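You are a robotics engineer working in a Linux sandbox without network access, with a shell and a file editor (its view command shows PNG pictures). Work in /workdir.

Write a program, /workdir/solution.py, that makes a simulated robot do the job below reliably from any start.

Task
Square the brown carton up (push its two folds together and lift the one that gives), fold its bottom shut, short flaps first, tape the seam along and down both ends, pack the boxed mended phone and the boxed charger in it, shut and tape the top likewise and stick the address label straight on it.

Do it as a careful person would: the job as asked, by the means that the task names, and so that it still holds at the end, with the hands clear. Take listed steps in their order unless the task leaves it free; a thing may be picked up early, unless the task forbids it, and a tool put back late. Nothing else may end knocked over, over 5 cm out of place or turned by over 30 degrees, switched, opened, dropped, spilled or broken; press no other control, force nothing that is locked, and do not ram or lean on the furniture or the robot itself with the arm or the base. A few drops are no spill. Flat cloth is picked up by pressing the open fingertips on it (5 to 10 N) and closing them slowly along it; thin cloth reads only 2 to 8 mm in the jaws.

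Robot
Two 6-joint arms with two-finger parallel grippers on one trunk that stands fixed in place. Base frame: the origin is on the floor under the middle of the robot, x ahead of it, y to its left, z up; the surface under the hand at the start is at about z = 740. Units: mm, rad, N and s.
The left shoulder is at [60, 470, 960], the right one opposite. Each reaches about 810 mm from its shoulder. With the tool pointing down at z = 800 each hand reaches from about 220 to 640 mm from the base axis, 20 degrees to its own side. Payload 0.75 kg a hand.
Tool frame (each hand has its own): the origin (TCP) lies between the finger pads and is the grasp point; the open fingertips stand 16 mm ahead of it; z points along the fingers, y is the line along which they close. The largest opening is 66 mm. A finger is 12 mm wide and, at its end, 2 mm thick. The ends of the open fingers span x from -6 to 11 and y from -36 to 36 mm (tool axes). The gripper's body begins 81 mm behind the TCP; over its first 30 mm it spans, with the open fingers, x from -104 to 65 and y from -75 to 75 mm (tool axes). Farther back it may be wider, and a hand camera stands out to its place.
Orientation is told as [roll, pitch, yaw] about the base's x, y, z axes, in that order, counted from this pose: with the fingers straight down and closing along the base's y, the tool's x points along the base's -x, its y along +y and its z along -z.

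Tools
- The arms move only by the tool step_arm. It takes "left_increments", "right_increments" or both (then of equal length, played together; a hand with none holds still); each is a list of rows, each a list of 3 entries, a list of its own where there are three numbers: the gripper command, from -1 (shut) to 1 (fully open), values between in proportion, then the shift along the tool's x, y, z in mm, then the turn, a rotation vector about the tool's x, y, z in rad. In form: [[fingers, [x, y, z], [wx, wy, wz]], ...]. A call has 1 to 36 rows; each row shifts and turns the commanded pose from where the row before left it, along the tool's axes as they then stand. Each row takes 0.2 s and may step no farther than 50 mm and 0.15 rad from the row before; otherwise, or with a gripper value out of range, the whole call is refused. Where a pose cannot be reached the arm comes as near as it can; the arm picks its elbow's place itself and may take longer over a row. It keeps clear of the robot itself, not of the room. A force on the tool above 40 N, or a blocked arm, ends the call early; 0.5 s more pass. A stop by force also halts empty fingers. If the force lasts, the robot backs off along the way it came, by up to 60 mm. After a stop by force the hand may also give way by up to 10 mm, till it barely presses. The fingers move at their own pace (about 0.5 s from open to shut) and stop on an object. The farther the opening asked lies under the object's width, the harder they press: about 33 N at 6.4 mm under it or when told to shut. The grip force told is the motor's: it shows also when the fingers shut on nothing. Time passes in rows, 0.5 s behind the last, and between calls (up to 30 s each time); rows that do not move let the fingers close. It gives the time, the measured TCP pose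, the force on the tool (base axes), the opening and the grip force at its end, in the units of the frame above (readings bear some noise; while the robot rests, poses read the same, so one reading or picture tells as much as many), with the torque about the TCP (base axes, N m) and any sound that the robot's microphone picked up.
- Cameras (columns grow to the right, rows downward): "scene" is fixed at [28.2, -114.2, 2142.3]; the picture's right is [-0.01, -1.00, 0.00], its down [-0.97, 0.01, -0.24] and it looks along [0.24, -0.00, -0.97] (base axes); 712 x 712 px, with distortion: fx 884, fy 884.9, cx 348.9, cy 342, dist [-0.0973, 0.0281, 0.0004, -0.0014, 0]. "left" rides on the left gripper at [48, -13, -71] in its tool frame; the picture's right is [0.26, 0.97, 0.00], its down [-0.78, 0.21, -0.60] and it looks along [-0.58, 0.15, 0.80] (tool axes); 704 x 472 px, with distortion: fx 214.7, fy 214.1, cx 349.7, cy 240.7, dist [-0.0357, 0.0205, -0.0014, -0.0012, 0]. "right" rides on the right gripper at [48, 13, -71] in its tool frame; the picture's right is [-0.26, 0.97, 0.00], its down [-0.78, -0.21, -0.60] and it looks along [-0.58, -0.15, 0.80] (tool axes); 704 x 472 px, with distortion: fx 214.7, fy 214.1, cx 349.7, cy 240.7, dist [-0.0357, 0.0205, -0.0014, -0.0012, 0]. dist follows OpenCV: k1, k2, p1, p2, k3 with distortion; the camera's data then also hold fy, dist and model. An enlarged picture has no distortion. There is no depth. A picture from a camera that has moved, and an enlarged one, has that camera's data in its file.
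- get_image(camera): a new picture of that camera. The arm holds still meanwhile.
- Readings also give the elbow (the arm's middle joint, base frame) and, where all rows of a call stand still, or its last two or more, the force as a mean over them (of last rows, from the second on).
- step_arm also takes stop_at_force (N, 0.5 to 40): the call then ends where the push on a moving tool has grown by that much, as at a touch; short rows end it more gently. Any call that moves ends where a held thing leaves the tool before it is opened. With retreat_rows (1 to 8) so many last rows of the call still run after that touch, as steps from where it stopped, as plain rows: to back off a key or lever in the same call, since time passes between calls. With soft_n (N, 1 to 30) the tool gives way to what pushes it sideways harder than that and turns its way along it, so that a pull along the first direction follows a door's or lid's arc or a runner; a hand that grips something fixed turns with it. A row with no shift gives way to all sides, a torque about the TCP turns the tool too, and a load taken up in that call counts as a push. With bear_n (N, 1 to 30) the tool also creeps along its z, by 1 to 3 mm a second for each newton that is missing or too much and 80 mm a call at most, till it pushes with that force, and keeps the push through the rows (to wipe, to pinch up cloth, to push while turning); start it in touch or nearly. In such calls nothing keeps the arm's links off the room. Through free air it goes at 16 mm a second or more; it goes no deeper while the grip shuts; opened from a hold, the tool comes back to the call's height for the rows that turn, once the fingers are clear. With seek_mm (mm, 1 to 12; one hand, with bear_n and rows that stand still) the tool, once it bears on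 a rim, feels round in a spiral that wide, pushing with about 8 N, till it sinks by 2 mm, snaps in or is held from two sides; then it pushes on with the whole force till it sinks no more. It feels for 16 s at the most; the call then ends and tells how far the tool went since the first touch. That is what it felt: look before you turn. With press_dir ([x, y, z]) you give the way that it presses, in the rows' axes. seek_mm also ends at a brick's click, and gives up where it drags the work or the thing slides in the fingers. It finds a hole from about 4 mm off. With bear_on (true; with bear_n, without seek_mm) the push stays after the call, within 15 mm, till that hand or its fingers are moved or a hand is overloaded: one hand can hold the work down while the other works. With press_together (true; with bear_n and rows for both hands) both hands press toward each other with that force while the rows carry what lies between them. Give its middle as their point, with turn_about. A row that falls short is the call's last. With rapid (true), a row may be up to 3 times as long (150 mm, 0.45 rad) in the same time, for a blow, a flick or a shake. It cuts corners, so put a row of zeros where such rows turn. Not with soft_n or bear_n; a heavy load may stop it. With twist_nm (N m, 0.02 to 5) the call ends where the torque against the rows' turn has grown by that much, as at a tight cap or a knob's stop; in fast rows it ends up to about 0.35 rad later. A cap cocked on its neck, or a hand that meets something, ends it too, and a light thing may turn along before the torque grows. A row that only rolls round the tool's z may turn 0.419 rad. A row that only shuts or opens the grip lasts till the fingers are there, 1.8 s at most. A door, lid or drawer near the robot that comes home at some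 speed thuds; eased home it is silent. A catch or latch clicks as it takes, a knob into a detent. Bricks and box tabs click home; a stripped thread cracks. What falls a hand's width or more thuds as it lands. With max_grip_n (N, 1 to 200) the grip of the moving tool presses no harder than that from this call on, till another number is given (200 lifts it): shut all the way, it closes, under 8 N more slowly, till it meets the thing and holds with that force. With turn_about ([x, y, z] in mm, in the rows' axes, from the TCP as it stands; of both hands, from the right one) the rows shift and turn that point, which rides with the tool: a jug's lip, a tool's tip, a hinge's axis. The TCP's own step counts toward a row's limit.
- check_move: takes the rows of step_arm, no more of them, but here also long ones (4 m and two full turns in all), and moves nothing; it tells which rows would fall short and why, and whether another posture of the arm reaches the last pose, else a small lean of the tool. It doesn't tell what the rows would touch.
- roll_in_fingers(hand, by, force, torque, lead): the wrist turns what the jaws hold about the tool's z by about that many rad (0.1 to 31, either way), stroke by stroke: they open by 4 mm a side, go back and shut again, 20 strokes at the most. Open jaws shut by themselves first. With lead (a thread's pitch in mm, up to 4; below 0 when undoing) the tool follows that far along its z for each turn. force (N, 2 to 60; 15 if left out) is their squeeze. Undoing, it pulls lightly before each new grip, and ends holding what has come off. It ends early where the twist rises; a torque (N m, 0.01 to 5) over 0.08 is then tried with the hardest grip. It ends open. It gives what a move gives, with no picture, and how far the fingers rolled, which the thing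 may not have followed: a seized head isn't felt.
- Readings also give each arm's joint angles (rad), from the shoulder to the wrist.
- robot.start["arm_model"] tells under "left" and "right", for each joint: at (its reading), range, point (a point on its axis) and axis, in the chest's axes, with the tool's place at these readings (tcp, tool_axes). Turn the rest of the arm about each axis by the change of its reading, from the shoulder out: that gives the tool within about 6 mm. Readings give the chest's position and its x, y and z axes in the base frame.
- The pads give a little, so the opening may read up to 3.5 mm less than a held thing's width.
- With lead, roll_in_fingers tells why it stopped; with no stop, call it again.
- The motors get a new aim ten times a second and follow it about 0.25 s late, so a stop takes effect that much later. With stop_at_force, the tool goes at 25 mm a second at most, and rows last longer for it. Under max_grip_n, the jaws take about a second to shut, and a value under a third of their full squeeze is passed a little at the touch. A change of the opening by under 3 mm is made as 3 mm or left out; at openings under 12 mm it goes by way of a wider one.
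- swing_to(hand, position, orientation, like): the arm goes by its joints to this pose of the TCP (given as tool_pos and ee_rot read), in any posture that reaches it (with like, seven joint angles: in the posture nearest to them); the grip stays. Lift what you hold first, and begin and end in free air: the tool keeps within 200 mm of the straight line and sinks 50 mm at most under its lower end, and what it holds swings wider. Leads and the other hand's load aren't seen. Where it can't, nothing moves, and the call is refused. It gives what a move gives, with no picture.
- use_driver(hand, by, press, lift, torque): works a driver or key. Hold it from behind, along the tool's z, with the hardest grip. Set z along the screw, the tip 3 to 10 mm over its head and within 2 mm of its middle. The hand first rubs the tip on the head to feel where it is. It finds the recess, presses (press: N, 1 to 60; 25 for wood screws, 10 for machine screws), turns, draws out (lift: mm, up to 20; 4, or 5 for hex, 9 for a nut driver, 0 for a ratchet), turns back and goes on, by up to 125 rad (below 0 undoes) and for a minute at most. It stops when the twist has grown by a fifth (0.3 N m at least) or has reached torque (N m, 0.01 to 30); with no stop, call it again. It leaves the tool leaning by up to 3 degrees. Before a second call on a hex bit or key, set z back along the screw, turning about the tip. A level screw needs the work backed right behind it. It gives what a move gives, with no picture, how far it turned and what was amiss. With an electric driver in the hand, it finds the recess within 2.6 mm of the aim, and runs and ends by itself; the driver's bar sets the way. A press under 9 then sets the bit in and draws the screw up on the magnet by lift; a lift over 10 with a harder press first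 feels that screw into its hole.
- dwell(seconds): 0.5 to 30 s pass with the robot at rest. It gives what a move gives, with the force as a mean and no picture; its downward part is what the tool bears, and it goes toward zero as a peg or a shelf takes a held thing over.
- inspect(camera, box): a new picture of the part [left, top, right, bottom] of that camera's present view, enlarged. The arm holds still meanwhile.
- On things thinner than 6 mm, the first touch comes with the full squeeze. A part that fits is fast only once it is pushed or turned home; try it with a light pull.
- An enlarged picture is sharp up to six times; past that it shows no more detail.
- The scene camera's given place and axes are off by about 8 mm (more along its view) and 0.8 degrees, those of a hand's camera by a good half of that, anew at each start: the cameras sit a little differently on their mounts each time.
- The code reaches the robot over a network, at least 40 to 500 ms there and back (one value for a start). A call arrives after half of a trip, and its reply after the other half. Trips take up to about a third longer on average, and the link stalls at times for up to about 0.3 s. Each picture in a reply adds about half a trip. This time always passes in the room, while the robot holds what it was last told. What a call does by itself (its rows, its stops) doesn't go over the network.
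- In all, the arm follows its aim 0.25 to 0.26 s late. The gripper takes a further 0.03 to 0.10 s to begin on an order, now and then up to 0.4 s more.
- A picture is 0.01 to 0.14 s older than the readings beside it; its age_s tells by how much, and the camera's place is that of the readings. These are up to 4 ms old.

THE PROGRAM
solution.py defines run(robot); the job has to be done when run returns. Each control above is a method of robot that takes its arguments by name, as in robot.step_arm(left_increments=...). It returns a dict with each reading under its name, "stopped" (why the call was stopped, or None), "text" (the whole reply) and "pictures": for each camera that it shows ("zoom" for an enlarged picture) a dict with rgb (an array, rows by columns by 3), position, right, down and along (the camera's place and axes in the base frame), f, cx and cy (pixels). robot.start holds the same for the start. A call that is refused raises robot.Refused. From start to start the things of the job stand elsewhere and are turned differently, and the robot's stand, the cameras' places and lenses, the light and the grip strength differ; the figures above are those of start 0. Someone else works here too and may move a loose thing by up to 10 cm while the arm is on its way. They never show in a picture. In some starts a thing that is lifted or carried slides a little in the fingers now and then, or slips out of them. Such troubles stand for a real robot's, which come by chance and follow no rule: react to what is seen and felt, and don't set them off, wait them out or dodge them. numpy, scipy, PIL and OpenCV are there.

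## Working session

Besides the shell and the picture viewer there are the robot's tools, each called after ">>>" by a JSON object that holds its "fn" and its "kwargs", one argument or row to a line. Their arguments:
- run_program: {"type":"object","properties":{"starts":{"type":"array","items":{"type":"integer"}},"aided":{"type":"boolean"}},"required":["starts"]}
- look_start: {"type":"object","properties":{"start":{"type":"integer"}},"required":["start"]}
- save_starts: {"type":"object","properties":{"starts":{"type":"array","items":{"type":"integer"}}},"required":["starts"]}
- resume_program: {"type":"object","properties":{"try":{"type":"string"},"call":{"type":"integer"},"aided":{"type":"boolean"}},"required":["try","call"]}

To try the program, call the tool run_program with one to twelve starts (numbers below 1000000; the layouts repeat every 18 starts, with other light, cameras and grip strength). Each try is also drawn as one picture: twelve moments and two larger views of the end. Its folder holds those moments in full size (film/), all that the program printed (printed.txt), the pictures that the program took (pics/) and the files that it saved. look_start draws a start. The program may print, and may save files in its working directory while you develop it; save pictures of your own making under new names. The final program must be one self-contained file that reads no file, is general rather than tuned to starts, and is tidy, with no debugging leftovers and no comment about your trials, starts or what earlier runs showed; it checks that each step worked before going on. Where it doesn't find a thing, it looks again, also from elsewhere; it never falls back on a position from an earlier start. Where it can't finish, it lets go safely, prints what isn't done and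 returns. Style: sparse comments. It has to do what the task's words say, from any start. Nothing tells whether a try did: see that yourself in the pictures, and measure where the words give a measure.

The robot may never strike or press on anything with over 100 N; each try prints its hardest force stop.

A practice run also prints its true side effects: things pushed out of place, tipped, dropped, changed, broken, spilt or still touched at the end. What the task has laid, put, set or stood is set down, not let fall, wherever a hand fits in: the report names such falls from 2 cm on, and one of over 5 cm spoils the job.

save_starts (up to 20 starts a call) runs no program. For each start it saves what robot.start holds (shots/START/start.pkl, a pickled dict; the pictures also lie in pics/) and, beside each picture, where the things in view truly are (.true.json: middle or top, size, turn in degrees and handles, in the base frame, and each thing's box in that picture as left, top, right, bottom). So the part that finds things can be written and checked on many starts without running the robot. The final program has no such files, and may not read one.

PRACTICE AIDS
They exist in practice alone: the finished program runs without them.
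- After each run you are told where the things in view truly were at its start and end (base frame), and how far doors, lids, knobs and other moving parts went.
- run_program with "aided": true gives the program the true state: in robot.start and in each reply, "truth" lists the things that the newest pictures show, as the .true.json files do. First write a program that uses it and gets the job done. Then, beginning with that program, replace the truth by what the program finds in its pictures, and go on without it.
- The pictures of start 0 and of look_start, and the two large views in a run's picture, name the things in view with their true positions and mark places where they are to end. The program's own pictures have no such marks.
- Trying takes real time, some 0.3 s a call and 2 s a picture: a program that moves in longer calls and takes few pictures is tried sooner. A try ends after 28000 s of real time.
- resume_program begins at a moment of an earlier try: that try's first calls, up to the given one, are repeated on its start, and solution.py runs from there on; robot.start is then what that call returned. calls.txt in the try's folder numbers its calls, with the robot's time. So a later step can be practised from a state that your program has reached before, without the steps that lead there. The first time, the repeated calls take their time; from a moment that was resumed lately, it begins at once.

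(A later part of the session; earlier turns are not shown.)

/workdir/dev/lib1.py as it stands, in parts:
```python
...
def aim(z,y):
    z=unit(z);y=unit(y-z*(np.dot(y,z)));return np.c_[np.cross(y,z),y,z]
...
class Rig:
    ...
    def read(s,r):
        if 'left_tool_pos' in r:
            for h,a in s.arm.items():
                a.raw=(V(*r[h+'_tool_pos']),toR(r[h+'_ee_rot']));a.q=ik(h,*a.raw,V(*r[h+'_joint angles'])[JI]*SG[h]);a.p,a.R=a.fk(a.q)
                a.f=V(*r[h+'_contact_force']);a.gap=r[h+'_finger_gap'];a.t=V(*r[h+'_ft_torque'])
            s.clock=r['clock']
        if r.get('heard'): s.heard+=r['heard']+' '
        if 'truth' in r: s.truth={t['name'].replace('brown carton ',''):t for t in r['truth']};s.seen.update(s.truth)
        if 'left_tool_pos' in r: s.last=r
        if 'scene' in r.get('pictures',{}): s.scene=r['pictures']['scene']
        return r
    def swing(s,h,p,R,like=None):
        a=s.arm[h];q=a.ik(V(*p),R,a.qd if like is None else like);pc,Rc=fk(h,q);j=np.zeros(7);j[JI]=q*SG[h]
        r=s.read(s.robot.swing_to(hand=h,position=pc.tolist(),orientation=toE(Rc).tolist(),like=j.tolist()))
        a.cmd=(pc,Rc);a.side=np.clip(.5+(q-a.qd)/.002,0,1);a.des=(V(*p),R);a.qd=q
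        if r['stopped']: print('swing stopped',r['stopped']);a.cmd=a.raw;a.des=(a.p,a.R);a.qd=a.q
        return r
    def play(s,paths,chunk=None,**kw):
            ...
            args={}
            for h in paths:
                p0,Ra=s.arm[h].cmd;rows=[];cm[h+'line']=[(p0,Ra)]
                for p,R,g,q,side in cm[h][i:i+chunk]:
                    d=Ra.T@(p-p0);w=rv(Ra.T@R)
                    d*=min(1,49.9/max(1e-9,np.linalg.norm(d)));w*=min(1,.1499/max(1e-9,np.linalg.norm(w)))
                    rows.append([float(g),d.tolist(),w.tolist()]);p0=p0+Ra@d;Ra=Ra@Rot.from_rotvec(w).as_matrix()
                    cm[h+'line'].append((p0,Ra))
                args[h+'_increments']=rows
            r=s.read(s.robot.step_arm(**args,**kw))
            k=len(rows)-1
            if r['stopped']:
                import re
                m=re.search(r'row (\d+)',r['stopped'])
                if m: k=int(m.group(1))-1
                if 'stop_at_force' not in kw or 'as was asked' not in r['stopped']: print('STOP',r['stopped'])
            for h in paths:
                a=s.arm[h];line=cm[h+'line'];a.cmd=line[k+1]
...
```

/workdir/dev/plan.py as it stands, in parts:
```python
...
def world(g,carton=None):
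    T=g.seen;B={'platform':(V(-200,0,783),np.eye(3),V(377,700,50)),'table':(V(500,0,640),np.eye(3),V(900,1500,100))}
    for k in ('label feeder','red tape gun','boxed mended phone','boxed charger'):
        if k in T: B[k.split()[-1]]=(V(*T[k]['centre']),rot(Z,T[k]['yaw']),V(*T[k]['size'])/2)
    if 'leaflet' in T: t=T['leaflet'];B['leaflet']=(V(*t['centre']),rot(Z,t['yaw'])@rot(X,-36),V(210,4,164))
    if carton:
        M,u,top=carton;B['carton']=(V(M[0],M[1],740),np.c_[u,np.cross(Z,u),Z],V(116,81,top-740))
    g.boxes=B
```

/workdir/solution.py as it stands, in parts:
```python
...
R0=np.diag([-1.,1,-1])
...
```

View /workdir/pics/m.png

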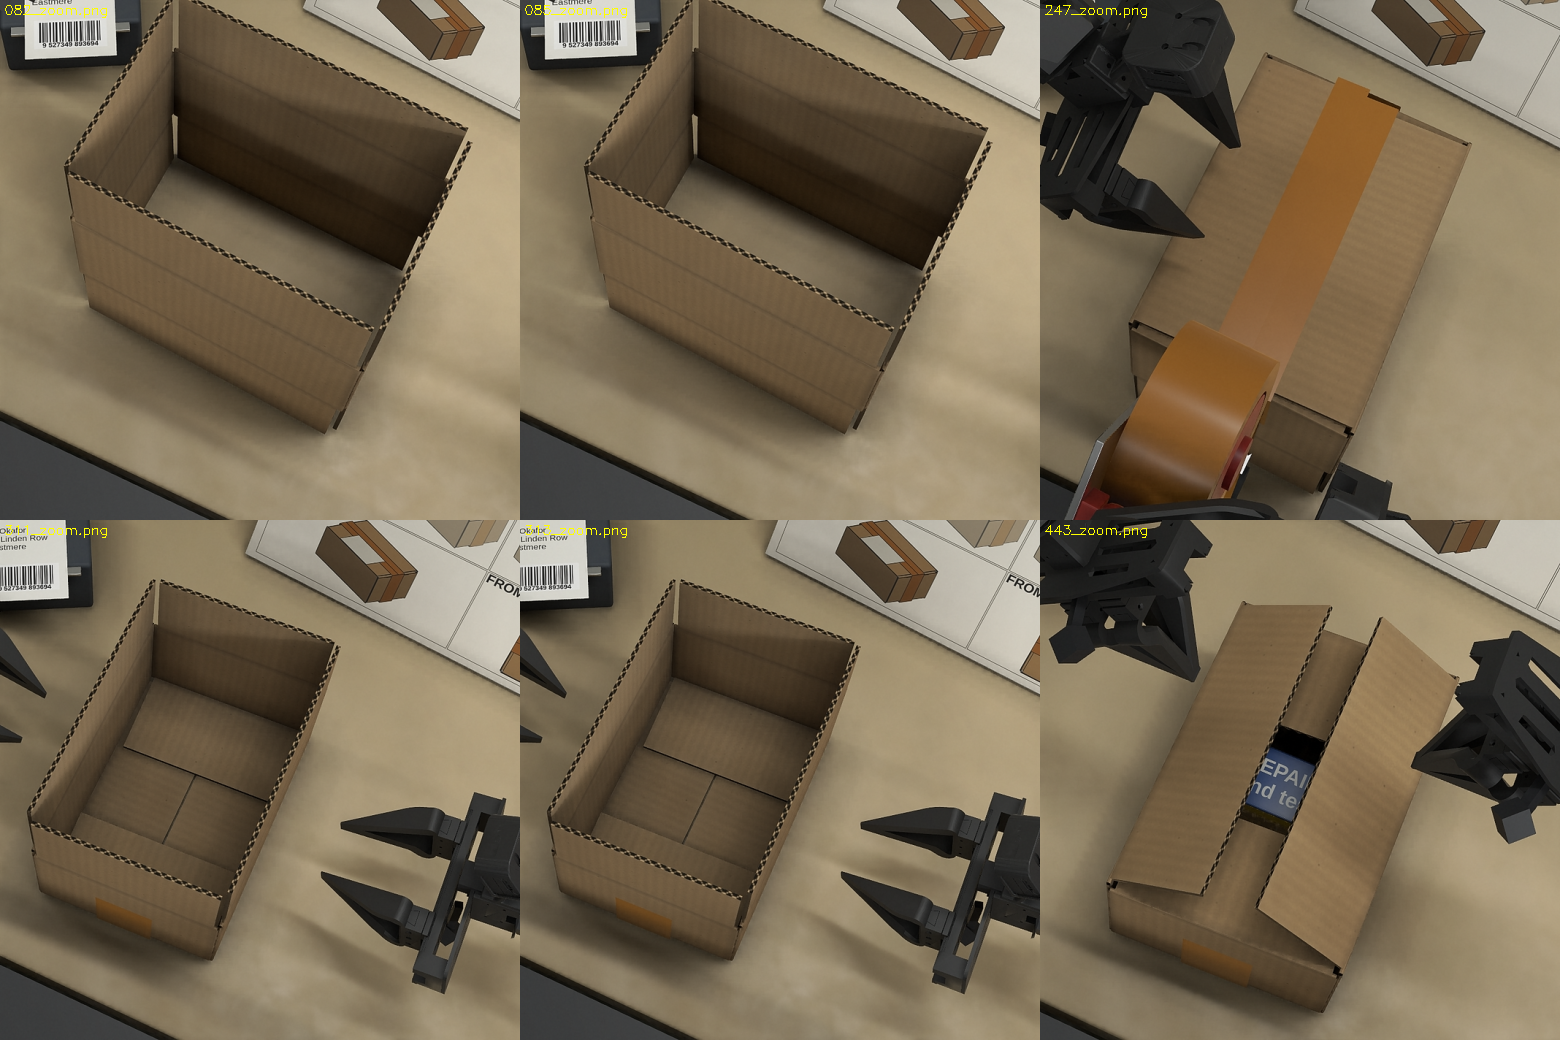

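```bash
mkdir -p /workdir/src && cd /workdir && cat > src/a_base.py <<'EOF'
"""Erect, tape, pack and label the brown carton. Units: mm, N, degrees (joints: rad)."""
from collections import namedtuple
from itertools import product

import cv2
import numpy as np
from scipy.spatial.transform import Rotation


class Failed(Exception):
    """A step did not work."""


class Stopped(Failed):
    """The robot ended a move early."""


# ---------------------------------------------------------------- geometry

X, Y, Z = np.eye(3)
ZERO = np.zeros(3)
TABLE = 740.0
TIP = 16.0

Pose = namedtuple('Pose', 'p R grip push', defaults=(None, ZERO))
Box = namedtuple('Box', 'centre R half')


def vec(*a):
    return np.array(a, float)


def norm(v):
    return np.linalg.norm(v, axis=-1)


def unit(v):
    return v / norm(v)[..., None]


def cos_sin(deg):
    return np.cos(np.radians(deg)), np.sin(np.radians(deg))


def heading(deg):
    return vec(*cos_sin(deg), 0)


def azimuth(v):
    return np.degrees(np.arctan2(v[1], v[0]))


def wrap(a, period=360):
    return (a + period / 2) % period - period / 2


def across(v):
    return vec(-v[1], v[0], 0)


def from_rotvec(w):
    return cv2.Rodrigues(np.array(w, float))[0]


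def rotvec(R):
    return Rotation.from_matrix(R).as_rotvec()


def turn(axis, deg):
    return from_rotvec(axis * np.radians(deg))


def lean(towards, deg):
    c, s = cos_sin(deg)
    return towards * s - Z * c


def hand(along, closing, mount):
    """Tool axes from the fingers' direction, their closing line and the side of the mount."""
    z = unit(along)
    y = unit(closing - z * (closing @ z))
    x = vec(y[1] * z[2] - y[2] * z[1], y[2] * z[0] - y[0] * z[2], y[0] * z[1] - y[1] * z[0])
    sign = 1 if x @ mount < 0 else -1
    return np.array([x * sign, y * sign, z]).T


def tip(point, R, grip=None, push=ZERO):
    return Pose(point - R[:, 2] * TIP, R, grip, push)


def moved(pose, shift):
    return Pose(pose.p + shift, pose.R, pose.grip)


def flat_box(x, y, az, length, width, top):
    return Box(vec(x, y, (TABLE + top) / 2), turn(Z, az), vec(length, width, top - TABLE) / 2)


def gaps_to(boxes, balls):
    """Least distance of balls (..., n, 4) to each box."""
    out = []
    for box in boxes:
        d = np.abs((balls[..., :3] - box.centre) @ box.R) - box.half
        out.append((norm(np.maximum(d, 0)) + np.minimum(d.max(-1), 0) - balls[..., 3]).min(-1))
    return np.stack(out, -1)


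# -------------------------------------------------------------- kinematics

SIDES = ('left', 'right')
SHOULDER = {'left': vec(60, 470, 960), 'right': vec(60, -470, 960)}
JOINTS = [0, 1, 3, 4, 5, 6]
JOINT_SIGN = {'left': vec(-1, 1, 1, -1, 1, -1), 'right': np.ones(6)}
LOW = vec(-3.054, -1.815, 0.36, -3.054, -1.832, -3.054)
HIGH = vec(3.054, 1.221, 3.106, 3.054, 2.199, 3.054)
UPPER_ARM, FOREARM, HAND = vec(59.55, 0, 300), 300.0, 199.8
DOWN = np.diag([-1.0, 1, -1])


def spin(axis, angle):
    i, j = (axis + 1) % 3, (axis + 2) % 3
    R = np.zeros(np.shape(angle) + (3, 3))
    R[..., axis, axis] = 1
    R[..., i, i] = R[..., j, j] = np.cos(angle)
    R[..., j, i] = np.sin(angle)
    R[..., i, j] = -R[..., j, i]
    return R


def chain(side, q):
    """Tool place and axes, elbow, wrist and joint axes."""
    frames = [spin(2, q[..., 0])]
    for k, axis in enumerate((1, 1, 2, 1, 2), 1):
        frames.append(frames[-1] @ spin(axis, q[..., k]))
    elbow = SHOULDER[side] + frames[1] @ UPPER_ARM
    wrist = elbow + frames[2][..., 2] * FOREARM
    axes = [R[..., k] for R, k in zip(frames, (2, 1, 1, 2, 1, 2))]
    return wrist + axes[5] * HAND, frames[5], elbow, wrist, axes


def forward(side, q):
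    return chain(side, q)[:2]


def inverse(side, p, R):
    """Joint angles for both wrist postures; out of reach, the elbow is stretched."""
    w = p - R[..., 2] * HAND - SHOULDER[side]
    upper, offset = norm(UPPER_ARM), np.arctan2(UPPER_ARM[0], UPPER_ARM[2])
    bend = np.arccos(np.clip((norm(w) ** 2 - upper ** 2 - FOREARM ** 2) / (2 * upper * FOREARM), -1, 1))
    q0 = np.arctan2(w[..., 1], w[..., 0])
    q1 = (np.arctan2(norm(w[..., :2]), w[..., 2]) - offset
          - np.arctan2(FOREARM * np.sin(bend), upper + FOREARM * np.cos(bend)))
    M = np.swapaxes(spin(2, q0) @ spin(1, q1 + bend + offset), -1, -2) @ R
    q = np.stack([q0, q1, bend + offset, np.arctan2(M[..., 1, 2], M[..., 0, 2]),
                  np.arccos(np.clip(M[..., 2, 2], -1, 1)), np.arctan2(M[..., 2, 1], -M[..., 2, 0])], -1)
    return np.array([q, wrap(q * vec(1, 1, 1, 1, -1, 1) + vec(0, 0, 0, 1, 0, 1) * np.pi, 2 * np.pi)])


def nearest(postures, near):
    postures = near + wrap(postures - near, 2 * np.pi)
    return postures[np.abs(postures - near).sum(1).argmin()]


def joint_margin(q):
    return np.minimum(np.minimum(q - LOW, HIGH - q).min(-1), np.abs(q[..., 4]) + 0.1)


def joint_torques(side, q, weight=0.0, push=ZERO, point=ZERO):
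    """Torques from the links' own weight, and from a load and a push at a point of the tool."""
    p, R, elbow, wrist, axes = chain(side, q)
    axes = np.array(axes)
    pivots = np.array([SHOULDER[side]] * 2 + [elbow] + [wrist] * 3)

    def torque(place, force):
        return (np.cross(place - pivots, force) * axes).sum(1) / 1000

    links = ((7.85, (SHOULDER[side] + elbow) / 2, 2), (8.83, (elbow + wrist) / 2, 3), (8.83, wrist + R[:, 2] * 90, 6))
    own = sum(torque(place, -Z * n) * (np.arange(6) < carriers) for n, place, carriers in links)
    return own, torque(p + R @ point * 0.38, -Z * weight) + torque(p + R @ point, -push)


def sag(side, q, *load):
    """Where the soft joints come to rest off their aim, after falling and after rising."""
    own, extra = joint_torques(side, q, *load)
    return (vec(36, 154, 50, 60, 70, 50) + own * vec(0, 35, 28, 120, 65, 0) + extra * vec(40, 75, 50, 90, 100, 100)) / 1e4, \
        (-vec(34, 85, 133, 40, 50, 50) + own * vec(0, 15, 30, 110, 60, 0) + extra * vec(40, 20, 30, 120, 100, 100)) / 1e4


def hand_balls(gap):
    fingers = [(0, s * (gap / 2 + y), z, r) for s in (-1, 1)
               for y, z, r in ((1, 10, 7), (5, -5, 12), (9, -25, 19), (13, -50, 27))]
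    rail = [(0, y, -88, 24) for y in (-58, -30, 0, 30, 58)]
    rest = [(42, 0, -84, 30), (-87, 0, -116, 38), (-45, 0, -120, 32)] + [(0, 0, z, 42) for z in (-125, -160, -200)]
    return np.array(fingers + rail + rest, float)


class Arm:
    """One arm: its calibration, its readings and what it was last told."""

    def __init__(self, side):
        self.side = side
        self.offsets, self.shift = np.zeros(6), ZERO
        self.rising = np.full(6, 0.5)
        self.empty()

    def empty(self):
        self.weight, self.point, self.load = 0.0, Z * TIP, None

    def read(self, reply):
        def value(name):
            return np.array(reply[f'{self.side}_{name}'], float)

        self.told = value('tool_pos'), Rotation.from_euler('xyz', value('ee_rot')).as_matrix() @ DOWN
        self.q = nearest(inverse(self.side, *self.told), value('joint angles')[JOINTS] * JOINT_SIGN[self.side])
        self.p, self.R = self.forward(self.q)
        self.force, self.torque, self.gap = value('contact_force'), value('ft_torque'), float(value('finger_gap'))

    def forward(self, q):
        p, R = forward(self.side, q + self.offsets)
        return p + self.shift, R

    def inverse(self, pose, near):
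        return nearest(inverse(self.side, pose.p - self.shift, pose.R) - self.offsets, near)

    def along(self, way):
        """Joint angles along a way, for both wrist postures."""
        q = inverse(self.side, np.array([w.p for w in way]) - self.shift, np.array([w.R for w in way]))
        return np.unwrap(q - self.offsets, axis=1)

    def balls(self, q, grip=None, load=None):
        p, R, elbow, wrist, _ = chain(self.side, q + self.offsets)
        own = hand_balls(33 * ((self.aim.grip if grip is None else grip) + 1))
        if load is not None:
            own = np.vstack([hand_balls(45), load])
        t = np.linspace(0, 0.86, 7)[:, None]
        elbow, wrist = elbow[..., None, :], wrist[..., None, :]
        centres = np.concatenate([own[:, :3] @ np.swapaxes(R, -1, -2) + p[..., None, :], elbow + (wrist - elbow) * t,
                                  elbow + (SHOULDER[self.side] - elbow) * t[1:5]], -2) + self.shift
        radii = np.r_[own[:, 3], [38] * 7, [45] * 4]
        return np.concatenate([centres, np.broadcast_to(radii[:, None], centres.shape[:-1] + (1,))], -1)

    def lag(self):
        """How far the working point is from where it was sent."""
        return self.p + self.R @ self.point - self.aim.p - self.aim.R @ self.point


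# ------------------------------------------------------------------ motion

PARK = {'left': vec(0.55, -0.8, 2.0, 0, 1.5, 0), 'right': vec(-0.55, -0.8, 2.0, 0, 1.5, 0)}
LEVER = vec(550, 500, 400, 150, 220, 110)
FIXED = {'platform': Box(vec(-200, 0, 783), np.eye(3), vec(377, 700, 50)),
         'table': Box(vec(500, 0, TABLE - 100), np.eye(3), vec(900, 1500, 100))}


class Rig:
    """Moves the arms, making up for the give in their joints and keeping them off known things."""

    def __init__(self, robot):
        self.robot = robot
        self.arm = {side: Arm(side) for side in SIDES}
        self.boxes = dict(FIXED)
        self.heard = ''
        self.read(robot.start)
        for arm in self.arm.values():
            arm.command, arm.aim, arm.q_aim = arm.told, Pose(arm.p, arm.R, 1.0), arm.q

    def read(self, reply):
        if 'left_tool_pos' in reply:
            for arm in self.arm.values():
                arm.read(reply)
        self.heard += f" {reply.get('heard') or ''}"
        return reply

    def call(self, name, **arguments):
        try:
            return self.read(getattr(self.robot, name)(**arguments))
        except self.robot.Refused as refusal:
            raise Failed(f'{name} was refused: {refusal}')

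    def dwell(self, seconds):
        self.call('dwell', seconds=seconds)

    def fingers(self, side, grip, force=200):
        arm = self.arm[side]
        arm.aim = arm.aim._replace(grip=grip)
        self.call('step_arm', max_grip_n=force, **{side + '_increments': [[grip, [0, 0, 0], [0, 0, 0]]]})
        return arm.gap

    def swing(self, side, q):
        arm = self.arm[side]
        p, R = forward(side, q)
        like = np.zeros(7)
        like[JOINTS] = q * JOINT_SIGN[side]
        reply = self.call('swing_to', hand=side, position=p.tolist(), like=like.tolist(),
                          orientation=Rotation.from_matrix(R @ DOWN).as_euler('xyz').tolist())
        arm.rising = np.clip(0.5 + (q - arm.q_aim) / 0.002, 0, 1)
        arm.command, arm.aim, arm.q_aim = (p, R), Pose(*arm.forward(q), arm.aim.grip), q
        self.check(reply, [side])

    def check(self, reply, sides):
        if reply['stopped']:
            for side in sides:
                arm = self.arm[side]
                arm.command, arm.aim, arm.q_aim = None, Pose(arm.p, arm.R, arm.aim.grip), arm.q
            raise Stopped(reply['stopped'])

    def rows(self, side, path):
        """For each pose of a path: the row to send, and the arm's state after it."""
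        arm = self.arm[side]
        q, rising, (p, R) = arm.q_aim, arm.rising, arm.command
        out = []
        for pose in path:
            before, q = q, arm.inverse(pose, q)
            if (q < LOW - vec(0, 0, 0.1, 0, 0, 0)).any() or (q > HIGH).any() or np.abs(q - before).max() > 0.4:
                raise Failed(f'the {side} arm cannot reach {pose.p.round()}')
            rising = np.clip(rising + (q - before) / 0.002, 0, 1)
            after_fall, after_rise = sag(side, q, arm.weight, pose.push, arm.point)
            p_next, R_next = forward(side, q - after_fall - (after_rise - after_fall) * rising)
            shift, twist = R.T @ (p_next - p), rotvec(R.T @ R_next)
            shift, twist = shift * 49.9 / max(49.9, norm(shift)), twist * 0.1499 / max(0.1499, norm(twist))
            p, R = p + R @ shift, R @ from_rotvec(twist)
            out.append(([float(pose.grip), shift.tolist(), twist.tolist()], ((p, R), pose, q, rising)))
        return out

    def play(self, paths, **options):
        for side in paths:
            if self.arm[side].command is None:
                self.swing(side, self.arm[side].q)
        rows = {side: self.rows(side, path) for side, path in paths.items()}
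        size = 4 if any(self.arm[side].weight > 3 for side in paths) else 36
        for i in range(0, min(map(len, rows.values())), size):
            parts = {side: rows[side][i:i + size] for side in rows}
            reply = self.call('step_arm', **{side + '_increments': [row for row, _ in part]
                                             for side, part in parts.items()}, **options)
            self.check(reply, paths)
            for side, part in parts.items():
                arm = self.arm[side]
                arm.command, arm.aim, arm.q_aim, arm.rising = part[-1][1]

    def follow(self, ways, step=30, twist=0.11, **options):
        """Straight moves through each hand's poses; the hands keep in time with each other."""
        paths = {side: [self.arm[side].aim] for side in ways}
        joints = {side: self.arm[side].q_aim for side in ways}
        for goals in zip(*ways.values()):
            legs = {side: (paths[side][-1], goal) for side, goal in zip(ways, goals)}
            count = max(max(norm(b.p - a.p) / step, norm(rotvec(a.R.T @ b.R)) / twist, norm(b.push - a.push) / 4, 1)
                        for a, b in legs.values())
            for _ in range(4):
                parts = {side: between(a, b, int(np.ceil(count))) for side, (a, b) in legs.items()}
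                angles = {side: [joints[side]] for side in ways}
                for side, part in parts.items():
                    for pose in part:
                        angles[side].append(self.arm[side].inverse(pose, angles[side][-1]))
                jump = max(np.abs(np.diff(q, axis=0)).max() for q in angles.values())
                if jump < 0.2:
                    break
                count = np.ceil(count) * min(jump / 0.17, 2)
            for side in ways:
                paths[side] += parts[side]
                joints[side] = angles[side][-1]
        self.play({side: path[1:] for side, path in paths.items()}, **options)

    def go(self, side, *way, **options):
        self.follow({side: way}, **options)

    def both(self, *pairs, **options):
        self.follow(dict(zip(SIDES, zip(*pairs))), **options)

    def glide(self, goals):
        """Moves in a straight line of the joint angles."""
        for count in range(2, 200):
            t = np.linspace(0, 1, count + 1)[:, None]
            lines = {side: self.arm[side].q_aim * (1 - t) + q * t for side, q in goals.items()}
            poses = {side: self.arm[side].forward(q) for side, q in lines.items()}
            if (all(np.abs(q[1] - q[0]).max() < 0.14 for q in lines.values()) and
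                    all(norm(np.diff(p, axis=0)).max() < 38 and norm(rotvec(R[1:] @ R[:-1].transpose(0, 2, 1))).max() < 0.12
                        for p, R in poses.values())):
                break
        self.play({side: [Pose(p, R, self.arm[side].aim.grip) for p, R in zip(*poses[side])][1:] for side in goals})

    def clearance(self, side):
        arm, other = self.arm[side], self.arm[SIDES[side == 'left']]
        obstacle = other.balls(other.q_aim, load=other.load)

        def gaps(q):
            balls = arm.balls(q, load=arm.load)
            apart = norm(balls[..., None, :3] - obstacle[:, :3]) - balls[..., None, 3] - obstacle[:, 3]
            return np.concatenate([gaps_to(self.boxes.values(), balls), apart.min((-1, -2))[..., None]], -1)
        return gaps

    def route(self, side, goal, margin):
        """Joint angles to pass on a free way to the goal, or None."""
        arm, gaps = self.arm[side], self.clearance(side)
        start = arm.q_aim
        ends = [(q, gaps(q) - 3) for q in (start, goal)]

        def free(a, b):
            q = np.linspace(a, b, int(norm((b - a) * LEVER) / 14) + 2)
            need = np.min([gap + margin / 200 * norm((q - end) * LEVER)[:, None] for end, gap in ends], 0)
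            need = np.minimum(need, margin)
            return all((gaps(q[k::4]) >= need[k::4]).all() for k in range(min(4, len(q))))

        if free(start, goal):
            return [goal]
        random = np.random.default_rng(0)
        trees, found = ([[start]], [[goal]]), []
        for i in range(900):
            k = i % 2
            branch = trees[k][random.integers(len(trees[k]))]
            if random.random() < 0.5:
                p, R = arm.forward(branch[-1])
                p = p + random.normal(0, 50, 3) + Z * random.uniform(0, 130) - R[:, 2] * random.uniform(0, 90)
                q = arm.inverse(Pose(p, R), branch[-1])
            else:
                q = branch[-1] + ((goal, start)[k] - branch[-1]) * random.random() + random.normal(0, 130, 6) / LEVER
            if joint_margin(q) < 0.05 or abs(q[4]) < 0.3 or not free(branch[-1], q):
                continue
            trees[k].append(branch + [q])
            other = min(trees[1 - k], key=lambda b: norm((b[-1] - q) * LEVER))
            if free(q, other[-1]):
                found.append((branch + [q] + other[::-1])[::1 - 2 * k])
            if len(found) > 2 or found and i > 200:
                break
        if not found:
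            return None
        way, out = min(found, key=lambda w: norm(np.diff(w, axis=0) * LEVER).sum()), []
        while len(way) > 1:
            way = way[next(k for k in range(len(way) - 1, 0, -1) if k == 1 or free(way[0], way[k])):]
            out.append(way[0])
        return out

    def travel(self, side, goal):
        arm = self.arm[side]
        if arm.command is not None and np.abs(goal - arm.q_aim).max() < 1e-3:
            return
        way = self.route(side, goal, 30) or self.route(side, goal, 15) or self.route(side, goal, 4)
        if not way:
            raise Failed(f'no free way for the {side} arm')
        for q in way:
            a = arm.q_aim
            if a[4] * q[4] < 0:  # rows cannot take the wrist through its stretched pose
                before, after = np.clip(sorted((vec(-0.25, 0.25) - a[4]) / (q[4] - a[4])), 0, 1)
                if before > 0:
                    self.glide({side: a + (q - a) * before})
                self.swing(side, a + (q - a) * after)
            self.glide({side: q})
        self.swing(side, goal)

    def enter(self, side, way):
        """Goes to a way's first pose, in a posture from which all of the way is in reach."""
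        arm = self.arm[side]
        q = max(arm.along(way), key=lambda q: min(joint_margin(q).min(), 0.25) - 0.01 * np.abs(q[0] - arm.q_aim).sum())
        if joint_margin(q).min() < -0.05:
            raise Failed(f'the {side} arm cannot reach')
        if way[0].grip is not None and way[0].grip != arm.aim.grip and arm.load is None:
            self.fingers(side, way[0].grip)
        self.travel(side, q[0])

    def enter_both(self, pairs):
        for side, way in zip(SIDES, zip(*pairs)):
            self.enter(side, way)

    def park(self, *sides):
        for side in sides or SIDES:
            self.travel(side, PARK[side])


def between(a, b, count):
    twist = rotvec(a.R.T @ b.R)
    return [Pose(a.p + (b.p - a.p) * t, a.R @ from_rotvec(twist * t), a.grip if b.grip is None else b.grip,
                 a.push + (b.push - a.push) * t) for t in np.arange(1, count + 1) / count]
EOF
cat > /tmp/t1.py <<'EOF'
import numpy as np,time
old={};exec(open('dev/lib0.py').read()+open('dev/lib1.py').read(),old)
exec(open('src/a_base.py').read())
rng=np.random.default_rng(0)
for i in range(4):
    q=rng.uniform(LOW,HIGH);s=SIDES[i%2]
    p,R=forward(s,q);p2,R2=old['fk'](s,q);print(abs(p-p2).max(),abs(R-R2).max(),abs(nearest(inverse(s,p,R),q)-q).max())
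    a=sag(s,q,4.3,vec(1,2,3),vec(-180,-30,0));b=old['band'](s,q,4.3,vec(1,2,3),vec(-180,-30,0));print(abs(np.array(a)-b).max())
print(hand(vec(.1,.2,-1),Y,X)-old['aim'](vec(.1,.2,-1),Y))
t=time.time();[sag(s,q) for i in range(200)];print((time.time()-t)/200)
EOF
python3 /tmp/t1.py; cat dev/t_cal2.py | head -50; ls runs/*/log.pkl
```

```text
0.0 0.0 3.141592653589793
3.376421516085304e-06
0.0 0.0 4.440892098500626e-16
3.2272519339612837e-06
0.0 0.0 3.141592653589793
2.3672086169896495e-06
0.0 0.0 3.141592653589793
1.3839119986629872e-06
[[0. 0. 0.]
 [0. 0. 0.]
 [0. 0. 0.]]
0.00015461325645446777
for f in ('lib0','lib1','cal'): exec(open(f'dev/{f}.py').read())
import time,sys,os
np.set_printoptions(precision=2)
src=open('dev/cal.py').read()
exec(src[src.index('def calibrate'):src.index('    def poses')].replace('def calibrate','def matches')+'    return M\n')
def label_err(cam,T):
    out=[]
    for nm,z in (('address label',815),('boxed charger',770),('boxed mended phone',790)):
        t=T[nm];a=rot(Z,t['yaw']);o=V(*t['centre'][:2],z)
        im,_=cam.sheet(o-a@V(90,-90,0),a@V(.5,0,0),a@V(0,-.5,0),(361,361));im=cv2.GaussianBlur(im.astype(np.float32),(0,0),1)
        if nm[0]!='a': continue
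        m=(im.min(2)>.72*np.percentile(im.min(2),90)).astype(np.uint8)
        c=max(cv2.findContours(m,cv2.RETR_EXTERNAL,cv2.CHAIN_APPROX_NONE)[0],key=cv2.contourArea)
        m=cv2.morphologyEx(cv2.drawContours(m*0,[c],-1,1,-1),cv2.MORPH_OPEN,np.ones((41,41)));r=cv2.minAreaRect(cv2.findNonZero(m))
        out.append((a@V(r[0][0]-180,180-r[0][1],0))[:2]/2)
    return np.ravel(out)
for run in sys.argv[1:]:
  sc,log,T=pickle.load(open(f'runs/{run}/log.pkl','rb'))
  views=[(Cam(P),'scene',None) for P in sc[1:]]+[(Cam(l['P']),l['h'],l['q']) for l in log]
  cams=[v[0] for v in views];f=V(*[min(c.K[0,0],2000) for c in cams])
  fn=f'runs/{run}/M.npy'
  M=np.load(fn) if os.path.exists(fn) else matches(views);np.save(fn,M)
  I,J=M[:,0].astype(int),M[:,1].astype(int)
  G=[gravity(h,q) if q is not None else None for c,h,q in views]
  for mode in ('base','pix','flex','flex+pix','noise','flex+pix+noise'):
    prior=np.r_[np.tile([.025,.02,.02,.05,.04,.03]+[3]*3+[.006]*3,2),[8]*3,[.012]*3,
       np.r_[0,.002,.004,.01,.01,0, 0,0,0,.005,.005,0]*('flex' in mode)+1e-9,np.r_[1,1,.01,.01]*('pix' in mode)+1e-9]
    if 'noise' in mode: prior=np.r_[prior,np.tile([.001,.0007,.0007,.0015,.0015,.002],16)]
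    N=len(prior);x=np.zeros(N)
    def poses(x):
        out=[]
        for k,(cam,h,q) in enumerate(views):
            y=x[{'left':0,'right':12,'scene':24}[h]:][:12].copy()
            if h!='scene':
                y[:6]+=x[30:36]*G[k]+x[36:42]*np.tanh(G[k]/.05)
                if N>46: y[:6]+=x[46+6*(k-2):][:6]
            out.append(corrected(cam,h,q,y))
        return np.array([o[0] for o in out]),np.array([o[1] for o in out])
    def rays(d,K,x):
        d=d/d[:,2:];hand=(K>1)[:,None]
        d=d+hand*np.c_[x[42]/215+d[:,0]*np.where(K%2,x[44],x[45]),x[43]/215+d[:,1]*np.where(K%2,x[44],x[45]),0*K];return d/np.linalg.norm(d,axis=1,keepdims=True)
    def gaps(x):
        C,R=poses(x);d1=np.einsum('nij,nj->ni',R[I],rays(M[:,2:5],I,x))
        gap,t1,t2,sn=meet(C[I],d1,C[J],np.einsum('nij,nj->ni',R[J],rays(M[:,5:8],J,x)))
        sig=np.sqrt((t1/f[I])**2+(t2/f[J])**2+1)
        return gap,sig,C[I]+d1*t1[:,None],sn
    for scale in (12,6,3,1.5,1,.6,.4,.4,.3,.3):
        gap,sig,Pt,sn=gaps(x);r0=gap/sig;w=1/(1+(r0/scale)**2)/max(scale,1)
        def rr(x): o=gaps(x);return o[0]/o[1]
        Jm=np.array([(rr(x+np.eye(N)[k]*prior*.01)-r0)*w/.01 if prior[k]>1e-8 else 0*r0 for k in range(N)]).T
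runs/004_start3/log.pkl
runs/004_start9/log.pkl
runs/007_start10/log.pkl
runs/007_start8/log.pkl
runs/008_start10/log.pkl
runs/008_start15/log.pkl
runs/008_start17/log.pkl
```

```bash
cd /workdir && cat > src/b_cal.py <<'EOF'


# ------------------------------------------------------------- calibration

VIEWS = {'left': [[-.6, .52, .73, -.05, 1.94, .54], [-.23, .25, 1.87, -1.16, 1.13, 1.99],
                  [.4, -.04, 2.39, -.9, 1.2, 1.75], [.05, .24, 1.79, -.88, 1.35, -.54],
                  [-.53, .14, 2.01, -1.44, .83, -1.12], [-.61, -.03, 1.85, -.93, .36, .96],
                  [-1.38, -.25, 2.2, 1.13, .75, -1.13], [-1.3, -.07, 2.11, .88, 1.01, -2.26]],
         'right': [[1.59, -.3, 2.25, -1.17, 1.43, 1.36], [1.32, -.03, 2.39, -1.59, .45, 1.5],
                   [.73, .36, 1.11, -.44, 1.96, 2.03], [.42, .47, 1.03, .87, 1.6, .73],
                   [.02, .27, 1.85, .93, 1.29, -1.7], [-.54, .08, 2.33, 1.12, 1.63, .23],
                   [.6, .07, 2.16, 1.46, .52, .83], [-.37, -.72, 2.38, 1.05, 1.07, .39]]}
# Planes on which pictures are laid flat for matching: corner, step to the right, step down, size.
SHEETS = [(vec(780, 650, 785), vec(0, -1.1, 0), vec(-1.1, 0, 0), (1300, 600)),
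          (vec(790, 150, 1060), vec(0, -1.1, 0), vec(-0.45, 0, -1), (720, 340))]
# Unknowns: camera shift, camera turn and, for an arm, joint offsets and shift of its base.
UNKNOWNS = {'left': slice(0, 15), 'right': slice(15, 30), 'scene': slice(30, 36)}
SPREAD = np.r_[np.tile([3, 3, 7] + [.006] * 3 + [.02, .01, .01, .05, .03, .03, 4, 4, 1.5], 2), [8] * 3, [.012] * 3]


class View:
    """A picture with its camera; q holds the joint angles for a hand's camera."""

    def __init__(self, picture, camera, q=None):
        self.rgb, self.camera, self.q = picture['rgb'], camera, q
        u, _, vt = np.linalg.svd(np.c_[picture['right'], picture['down'], picture['along']])
        self.told = self.c, self.R = vec(*picture['position']), u @ vt
        self.f = vec(picture['f'], picture.get('fy', picture['f']))
        self.middle = vec(picture['cx'], picture['cy']) - 0.5
        self.dist = vec(*picture.get('dist', [0] * 5))
        self.size = vec(*self.rgb.shape[1::-1])

    def corrected(self, unknowns):
        (c, R), x = self.told, unknowns[UNKNOWNS[self.camera]]
        if self.q is None:
            return c + x[:3], R @ from_rotvec(x[3:6])
        (p0, R0), (p1, R1) = forward(self.camera, self.q), forward(self.camera, self.q + x[6:12])
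        return p1 + x[12:] + R1 @ (R0.T @ (c - p0) + x[:3]), R1 @ R0.T @ R @ from_rotvec(x[3:6])

    def project(self, points):
        d = (points - self.c) @ self.R
        x, y = np.moveaxis(np.clip(d[..., :2] / np.maximum(d[..., 2:], 1e-3), -3, 3), -1, 0)
        k1, k2, p1, p2, k3 = self.dist
        r = x * x + y * y
        k = 1 + r * (k1 + r * (k2 + r * k3))
        return np.stack([x * k + 2 * p1 * x * y + p2 * (r + 2 * x * x),
                         y * k + p1 * (r + 2 * y * y) + 2 * p2 * x * y], -1) * self.f + self.middle

    def inside(self, pixels, border=0):
        return ((pixels > border) & (pixels < self.size - 1 - border)).all(-1)

    def sheet(self, corner, right, down, size):
        """The picture laid onto a plane, and where that plane is in view."""
        i, j = np.meshgrid(np.arange(size[0]), np.arange(size[1]))
        pixels = self.project(corner + i[..., None] * right + j[..., None] * down).astype(np.float32)
        return cv2.remap(self.rgb, pixels, None, cv2.INTER_CUBIC, borderMode=cv2.BORDER_REPLICATE), self.inside(pixels)


def features(view, sheet):
    """Rays (camera axes) to the picture's corners and blobs, and what they look like."""
    image, seen = view.sheet(*sheet)
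    image = cv2.cvtColor(image, cv2.COLOR_RGB2GRAY)
    sift = cv2.SIFT_create(1200, contrastThreshold=0.02)
    found = sift.detect(image, cv2.erode(seen.astype(np.uint8), np.ones((9, 9))))
    found = {(round(k.pt[0]), round(k.pt[1])): k for k in found if k.size < 14}
    if len(found) < 5:
        return None
    found, looks = sift.compute(image, [cv2.KeyPoint(*k.pt, k.size, 0, k.response, k.octave) for k in found.values()])
    xy = np.array([k.pt for k in found]) - 0.25
    rays = (sheet[0] + xy[:, :1] * sheet[1] + xy[:, 1:] * sheet[2] - view.c) @ view.R
    return unit(rays), np.sqrt(looks / np.maximum(looks.sum(1, keepdims=True), 1))


def meet(c1, d1, c2, d2):
    """How far two rays miss each other, how far along each that is, and the sine between them."""
    n = np.cross(d1, d2)
    nn = np.maximum((n * n).sum(-1), 1e-9)
    b = c2 - c1
    return (b * n).sum(-1) / np.sqrt(nn), (np.cross(b, d2) * n).sum(-1) / nn, (np.cross(b, d1) * n).sum(-1) / nn, np.sqrt(nn)


def matches(views):
    """Rows of: two views, and the ray in each to one and the same feature."""
    out = []
    for sheet in SHEETS:
        found = [features(view, sheet) for view in views]
        for i, j in product(range(len(views)), repeat=2):
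            if j >= i or not found[i] or not found[j] or views[i].camera == views[j].camera == 'scene':
                continue
            likeness = found[i][1] @ found[j][1].T
            best = likeness.argmax(1)
            second, first = np.sqrt(np.maximum(2 - 2 * np.sort(likeness, 1)[:, -2:], 0)).T
            rays = found[i][0], found[j][0][best]
            miss, t1, t2, sine = meet(views[i].c, rays[0] @ views[i].R.T, views[j].c, rays[1] @ views[j].R.T)
            height = views[i].c[2] + t1 * (rays[0] @ views[i].R[2])
            good = np.flatnonzero((first < 0.8 * second) & (first < 0.5) & (likeness.argmax(0)[best] == np.arange(len(best)))
                                  & (abs(miss) < 70) & (t1 > 90) & (t2 > 90) & (abs(height - 875) < 275) & (sine > 0.15))
            if len(good) >= 4:
                out += [(i, j, *rays[0][k], *rays[1][k]) for k in good[np.argsort(first[good])][:60]]
    return np.array(out).reshape(-1, 8)


def calibrate(views):
    """The errors of joints and cameras that make the views agree, and how many matches bear them out."""
    pairs = matches(views)
    first, second = pairs[:, :2].T.astype(int)
    focal = vec(*[min(view.f[0], 2000) for view in views])

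    def misses(x):
        c, R = map(np.array, zip(*[view.corrected(x) for view in views]))
        miss, t1, t2, _ = meet(c[first], np.einsum('nij,nj->ni', R[first], pairs[:, 2:5]),
                               c[second], np.einsum('nij,nj->ni', R[second], pairs[:, 5:]))
        return miss, np.sqrt((t1 / focal[first]) ** 2 + (t2 / focal[second]) ** 2 + 1)

    x = np.zeros(len(SPREAD))
    for scale in (12, 6, 3, 1.5, 1, 0.6, 0.4, 0.4, 0.4):
        miss, noise = misses(x)
        weight = 1 / (1 + (miss / noise / scale) ** 2) / noise / max(scale, 1)
        J = np.array([(misses(x + dx)[0] - miss) * weight / 0.01 for dx in np.diag(SPREAD * 0.01)]).T
        x = x - SPREAD * np.linalg.solve(J.T @ J + np.eye(len(x)), J.T @ (miss * weight) + x / SPREAD)
    miss, noise = misses(x)
    return x, (abs(miss) < noise).sum()


class Eyes:
    """Takes pictures, with the cameras' places put right."""

    def __init__(self, rig):
        self.rig = rig
        self.errors = np.zeros(len(SPREAD))
        self.whole = View(rig.robot.start['pictures']['scene'], 'scene')

    def view(self, picture, camera):
        view = View(picture, camera, self.rig.arm[camera].q if camera in SIDES else None)
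        view.c, view.R = view.corrected(self.errors)
        return view

    def picture(self, camera):
        return self.view(self.rig.call('get_image', camera=camera)['pictures'][camera], camera)

    def zoom(self, centre, half, whole=None):
        """An enlarged part of the scene camera's view, or of the given one."""
        whole = whole or self.whole
        reach = min(half * whole.f[0] / norm(centre - whole.c), whole.size.min() / 2 - 1)
        middle = np.clip(whole.project(centre), reach, whole.size - reach)
        box = [int(k) for k in np.r_[middle - reach, middle + reach]]
        return self.view(self.rig.call('inspect', camera=whole.camera, box=box)['pictures']['zoom'], whole.camera)

    def calibrate(self):
        rig = self.rig
        rig.glide(PARK)
        views = [self.zoom(vec(480, 80, 780), 330), self.zoom(vec(520, -340, 780), 330)]
        for goals in zip(*VIEWS.values()):
            rig.glide({side: vec(*q) for side, q in zip(SIDES, goals)})
            views += [self.picture(side) for side in SIDES]
        rig.glide(PARK)
        self.errors, support = calibrate(views)
        if support < 300:
            raise Failed('the cameras could not be calibrated')
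        for side, arm in rig.arm.items():
            arm.offsets, arm.shift = np.split(self.errors[UNKNOWNS[side]][6:], [6])
            rig.swing(side, PARK[side])
        for view in views + [self.whole]:
            view.c, view.R = view.corrected(self.errors)
        return views
EOF
cat > dev/survey.py <<'EOF'

import pickle,time
def run(robot):
    T={}
    class R2(Rig):
        def read(s,r):
            for t in r.get('truth',[]): T[t['name']]=t
            return Rig.read(s,r)
    rig=R2(robot);eyes=Eyes(rig);t0=time.process_time()
    global calibrate
    c0=calibrate
    def c1(v):
        x,n=c0(v);print('support',n,'cpu',round(time.process_time()-t0));return x,n
    calibrate=c1
    views=eyes.calibrate();views.append(eyes.picture('scene'))
    for k,h in (('brown carton',250),('red tape gun',200),('address label',110),('boxed mended phone',110),('boxed charger',110)):
        if k in T: views.append(eyes.zoom(vec(*T[k]['centre'])-Y*75*(k=='brown carton'),h))
        else: print('missing',k)
    pickle.dump(([v.__dict__ for v in views],eyes.errors,T),open('survey.pkl','wb'))
EOF
cat src/a_base.py src/b_cal.py dev/survey.py > solution.py; python3 -m py_compile solution.py; df -h /workdir | tail -1; du -sh runs
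```

```text
/dev/vda        252G  2.1G   80G   3% /
557M	runs
```

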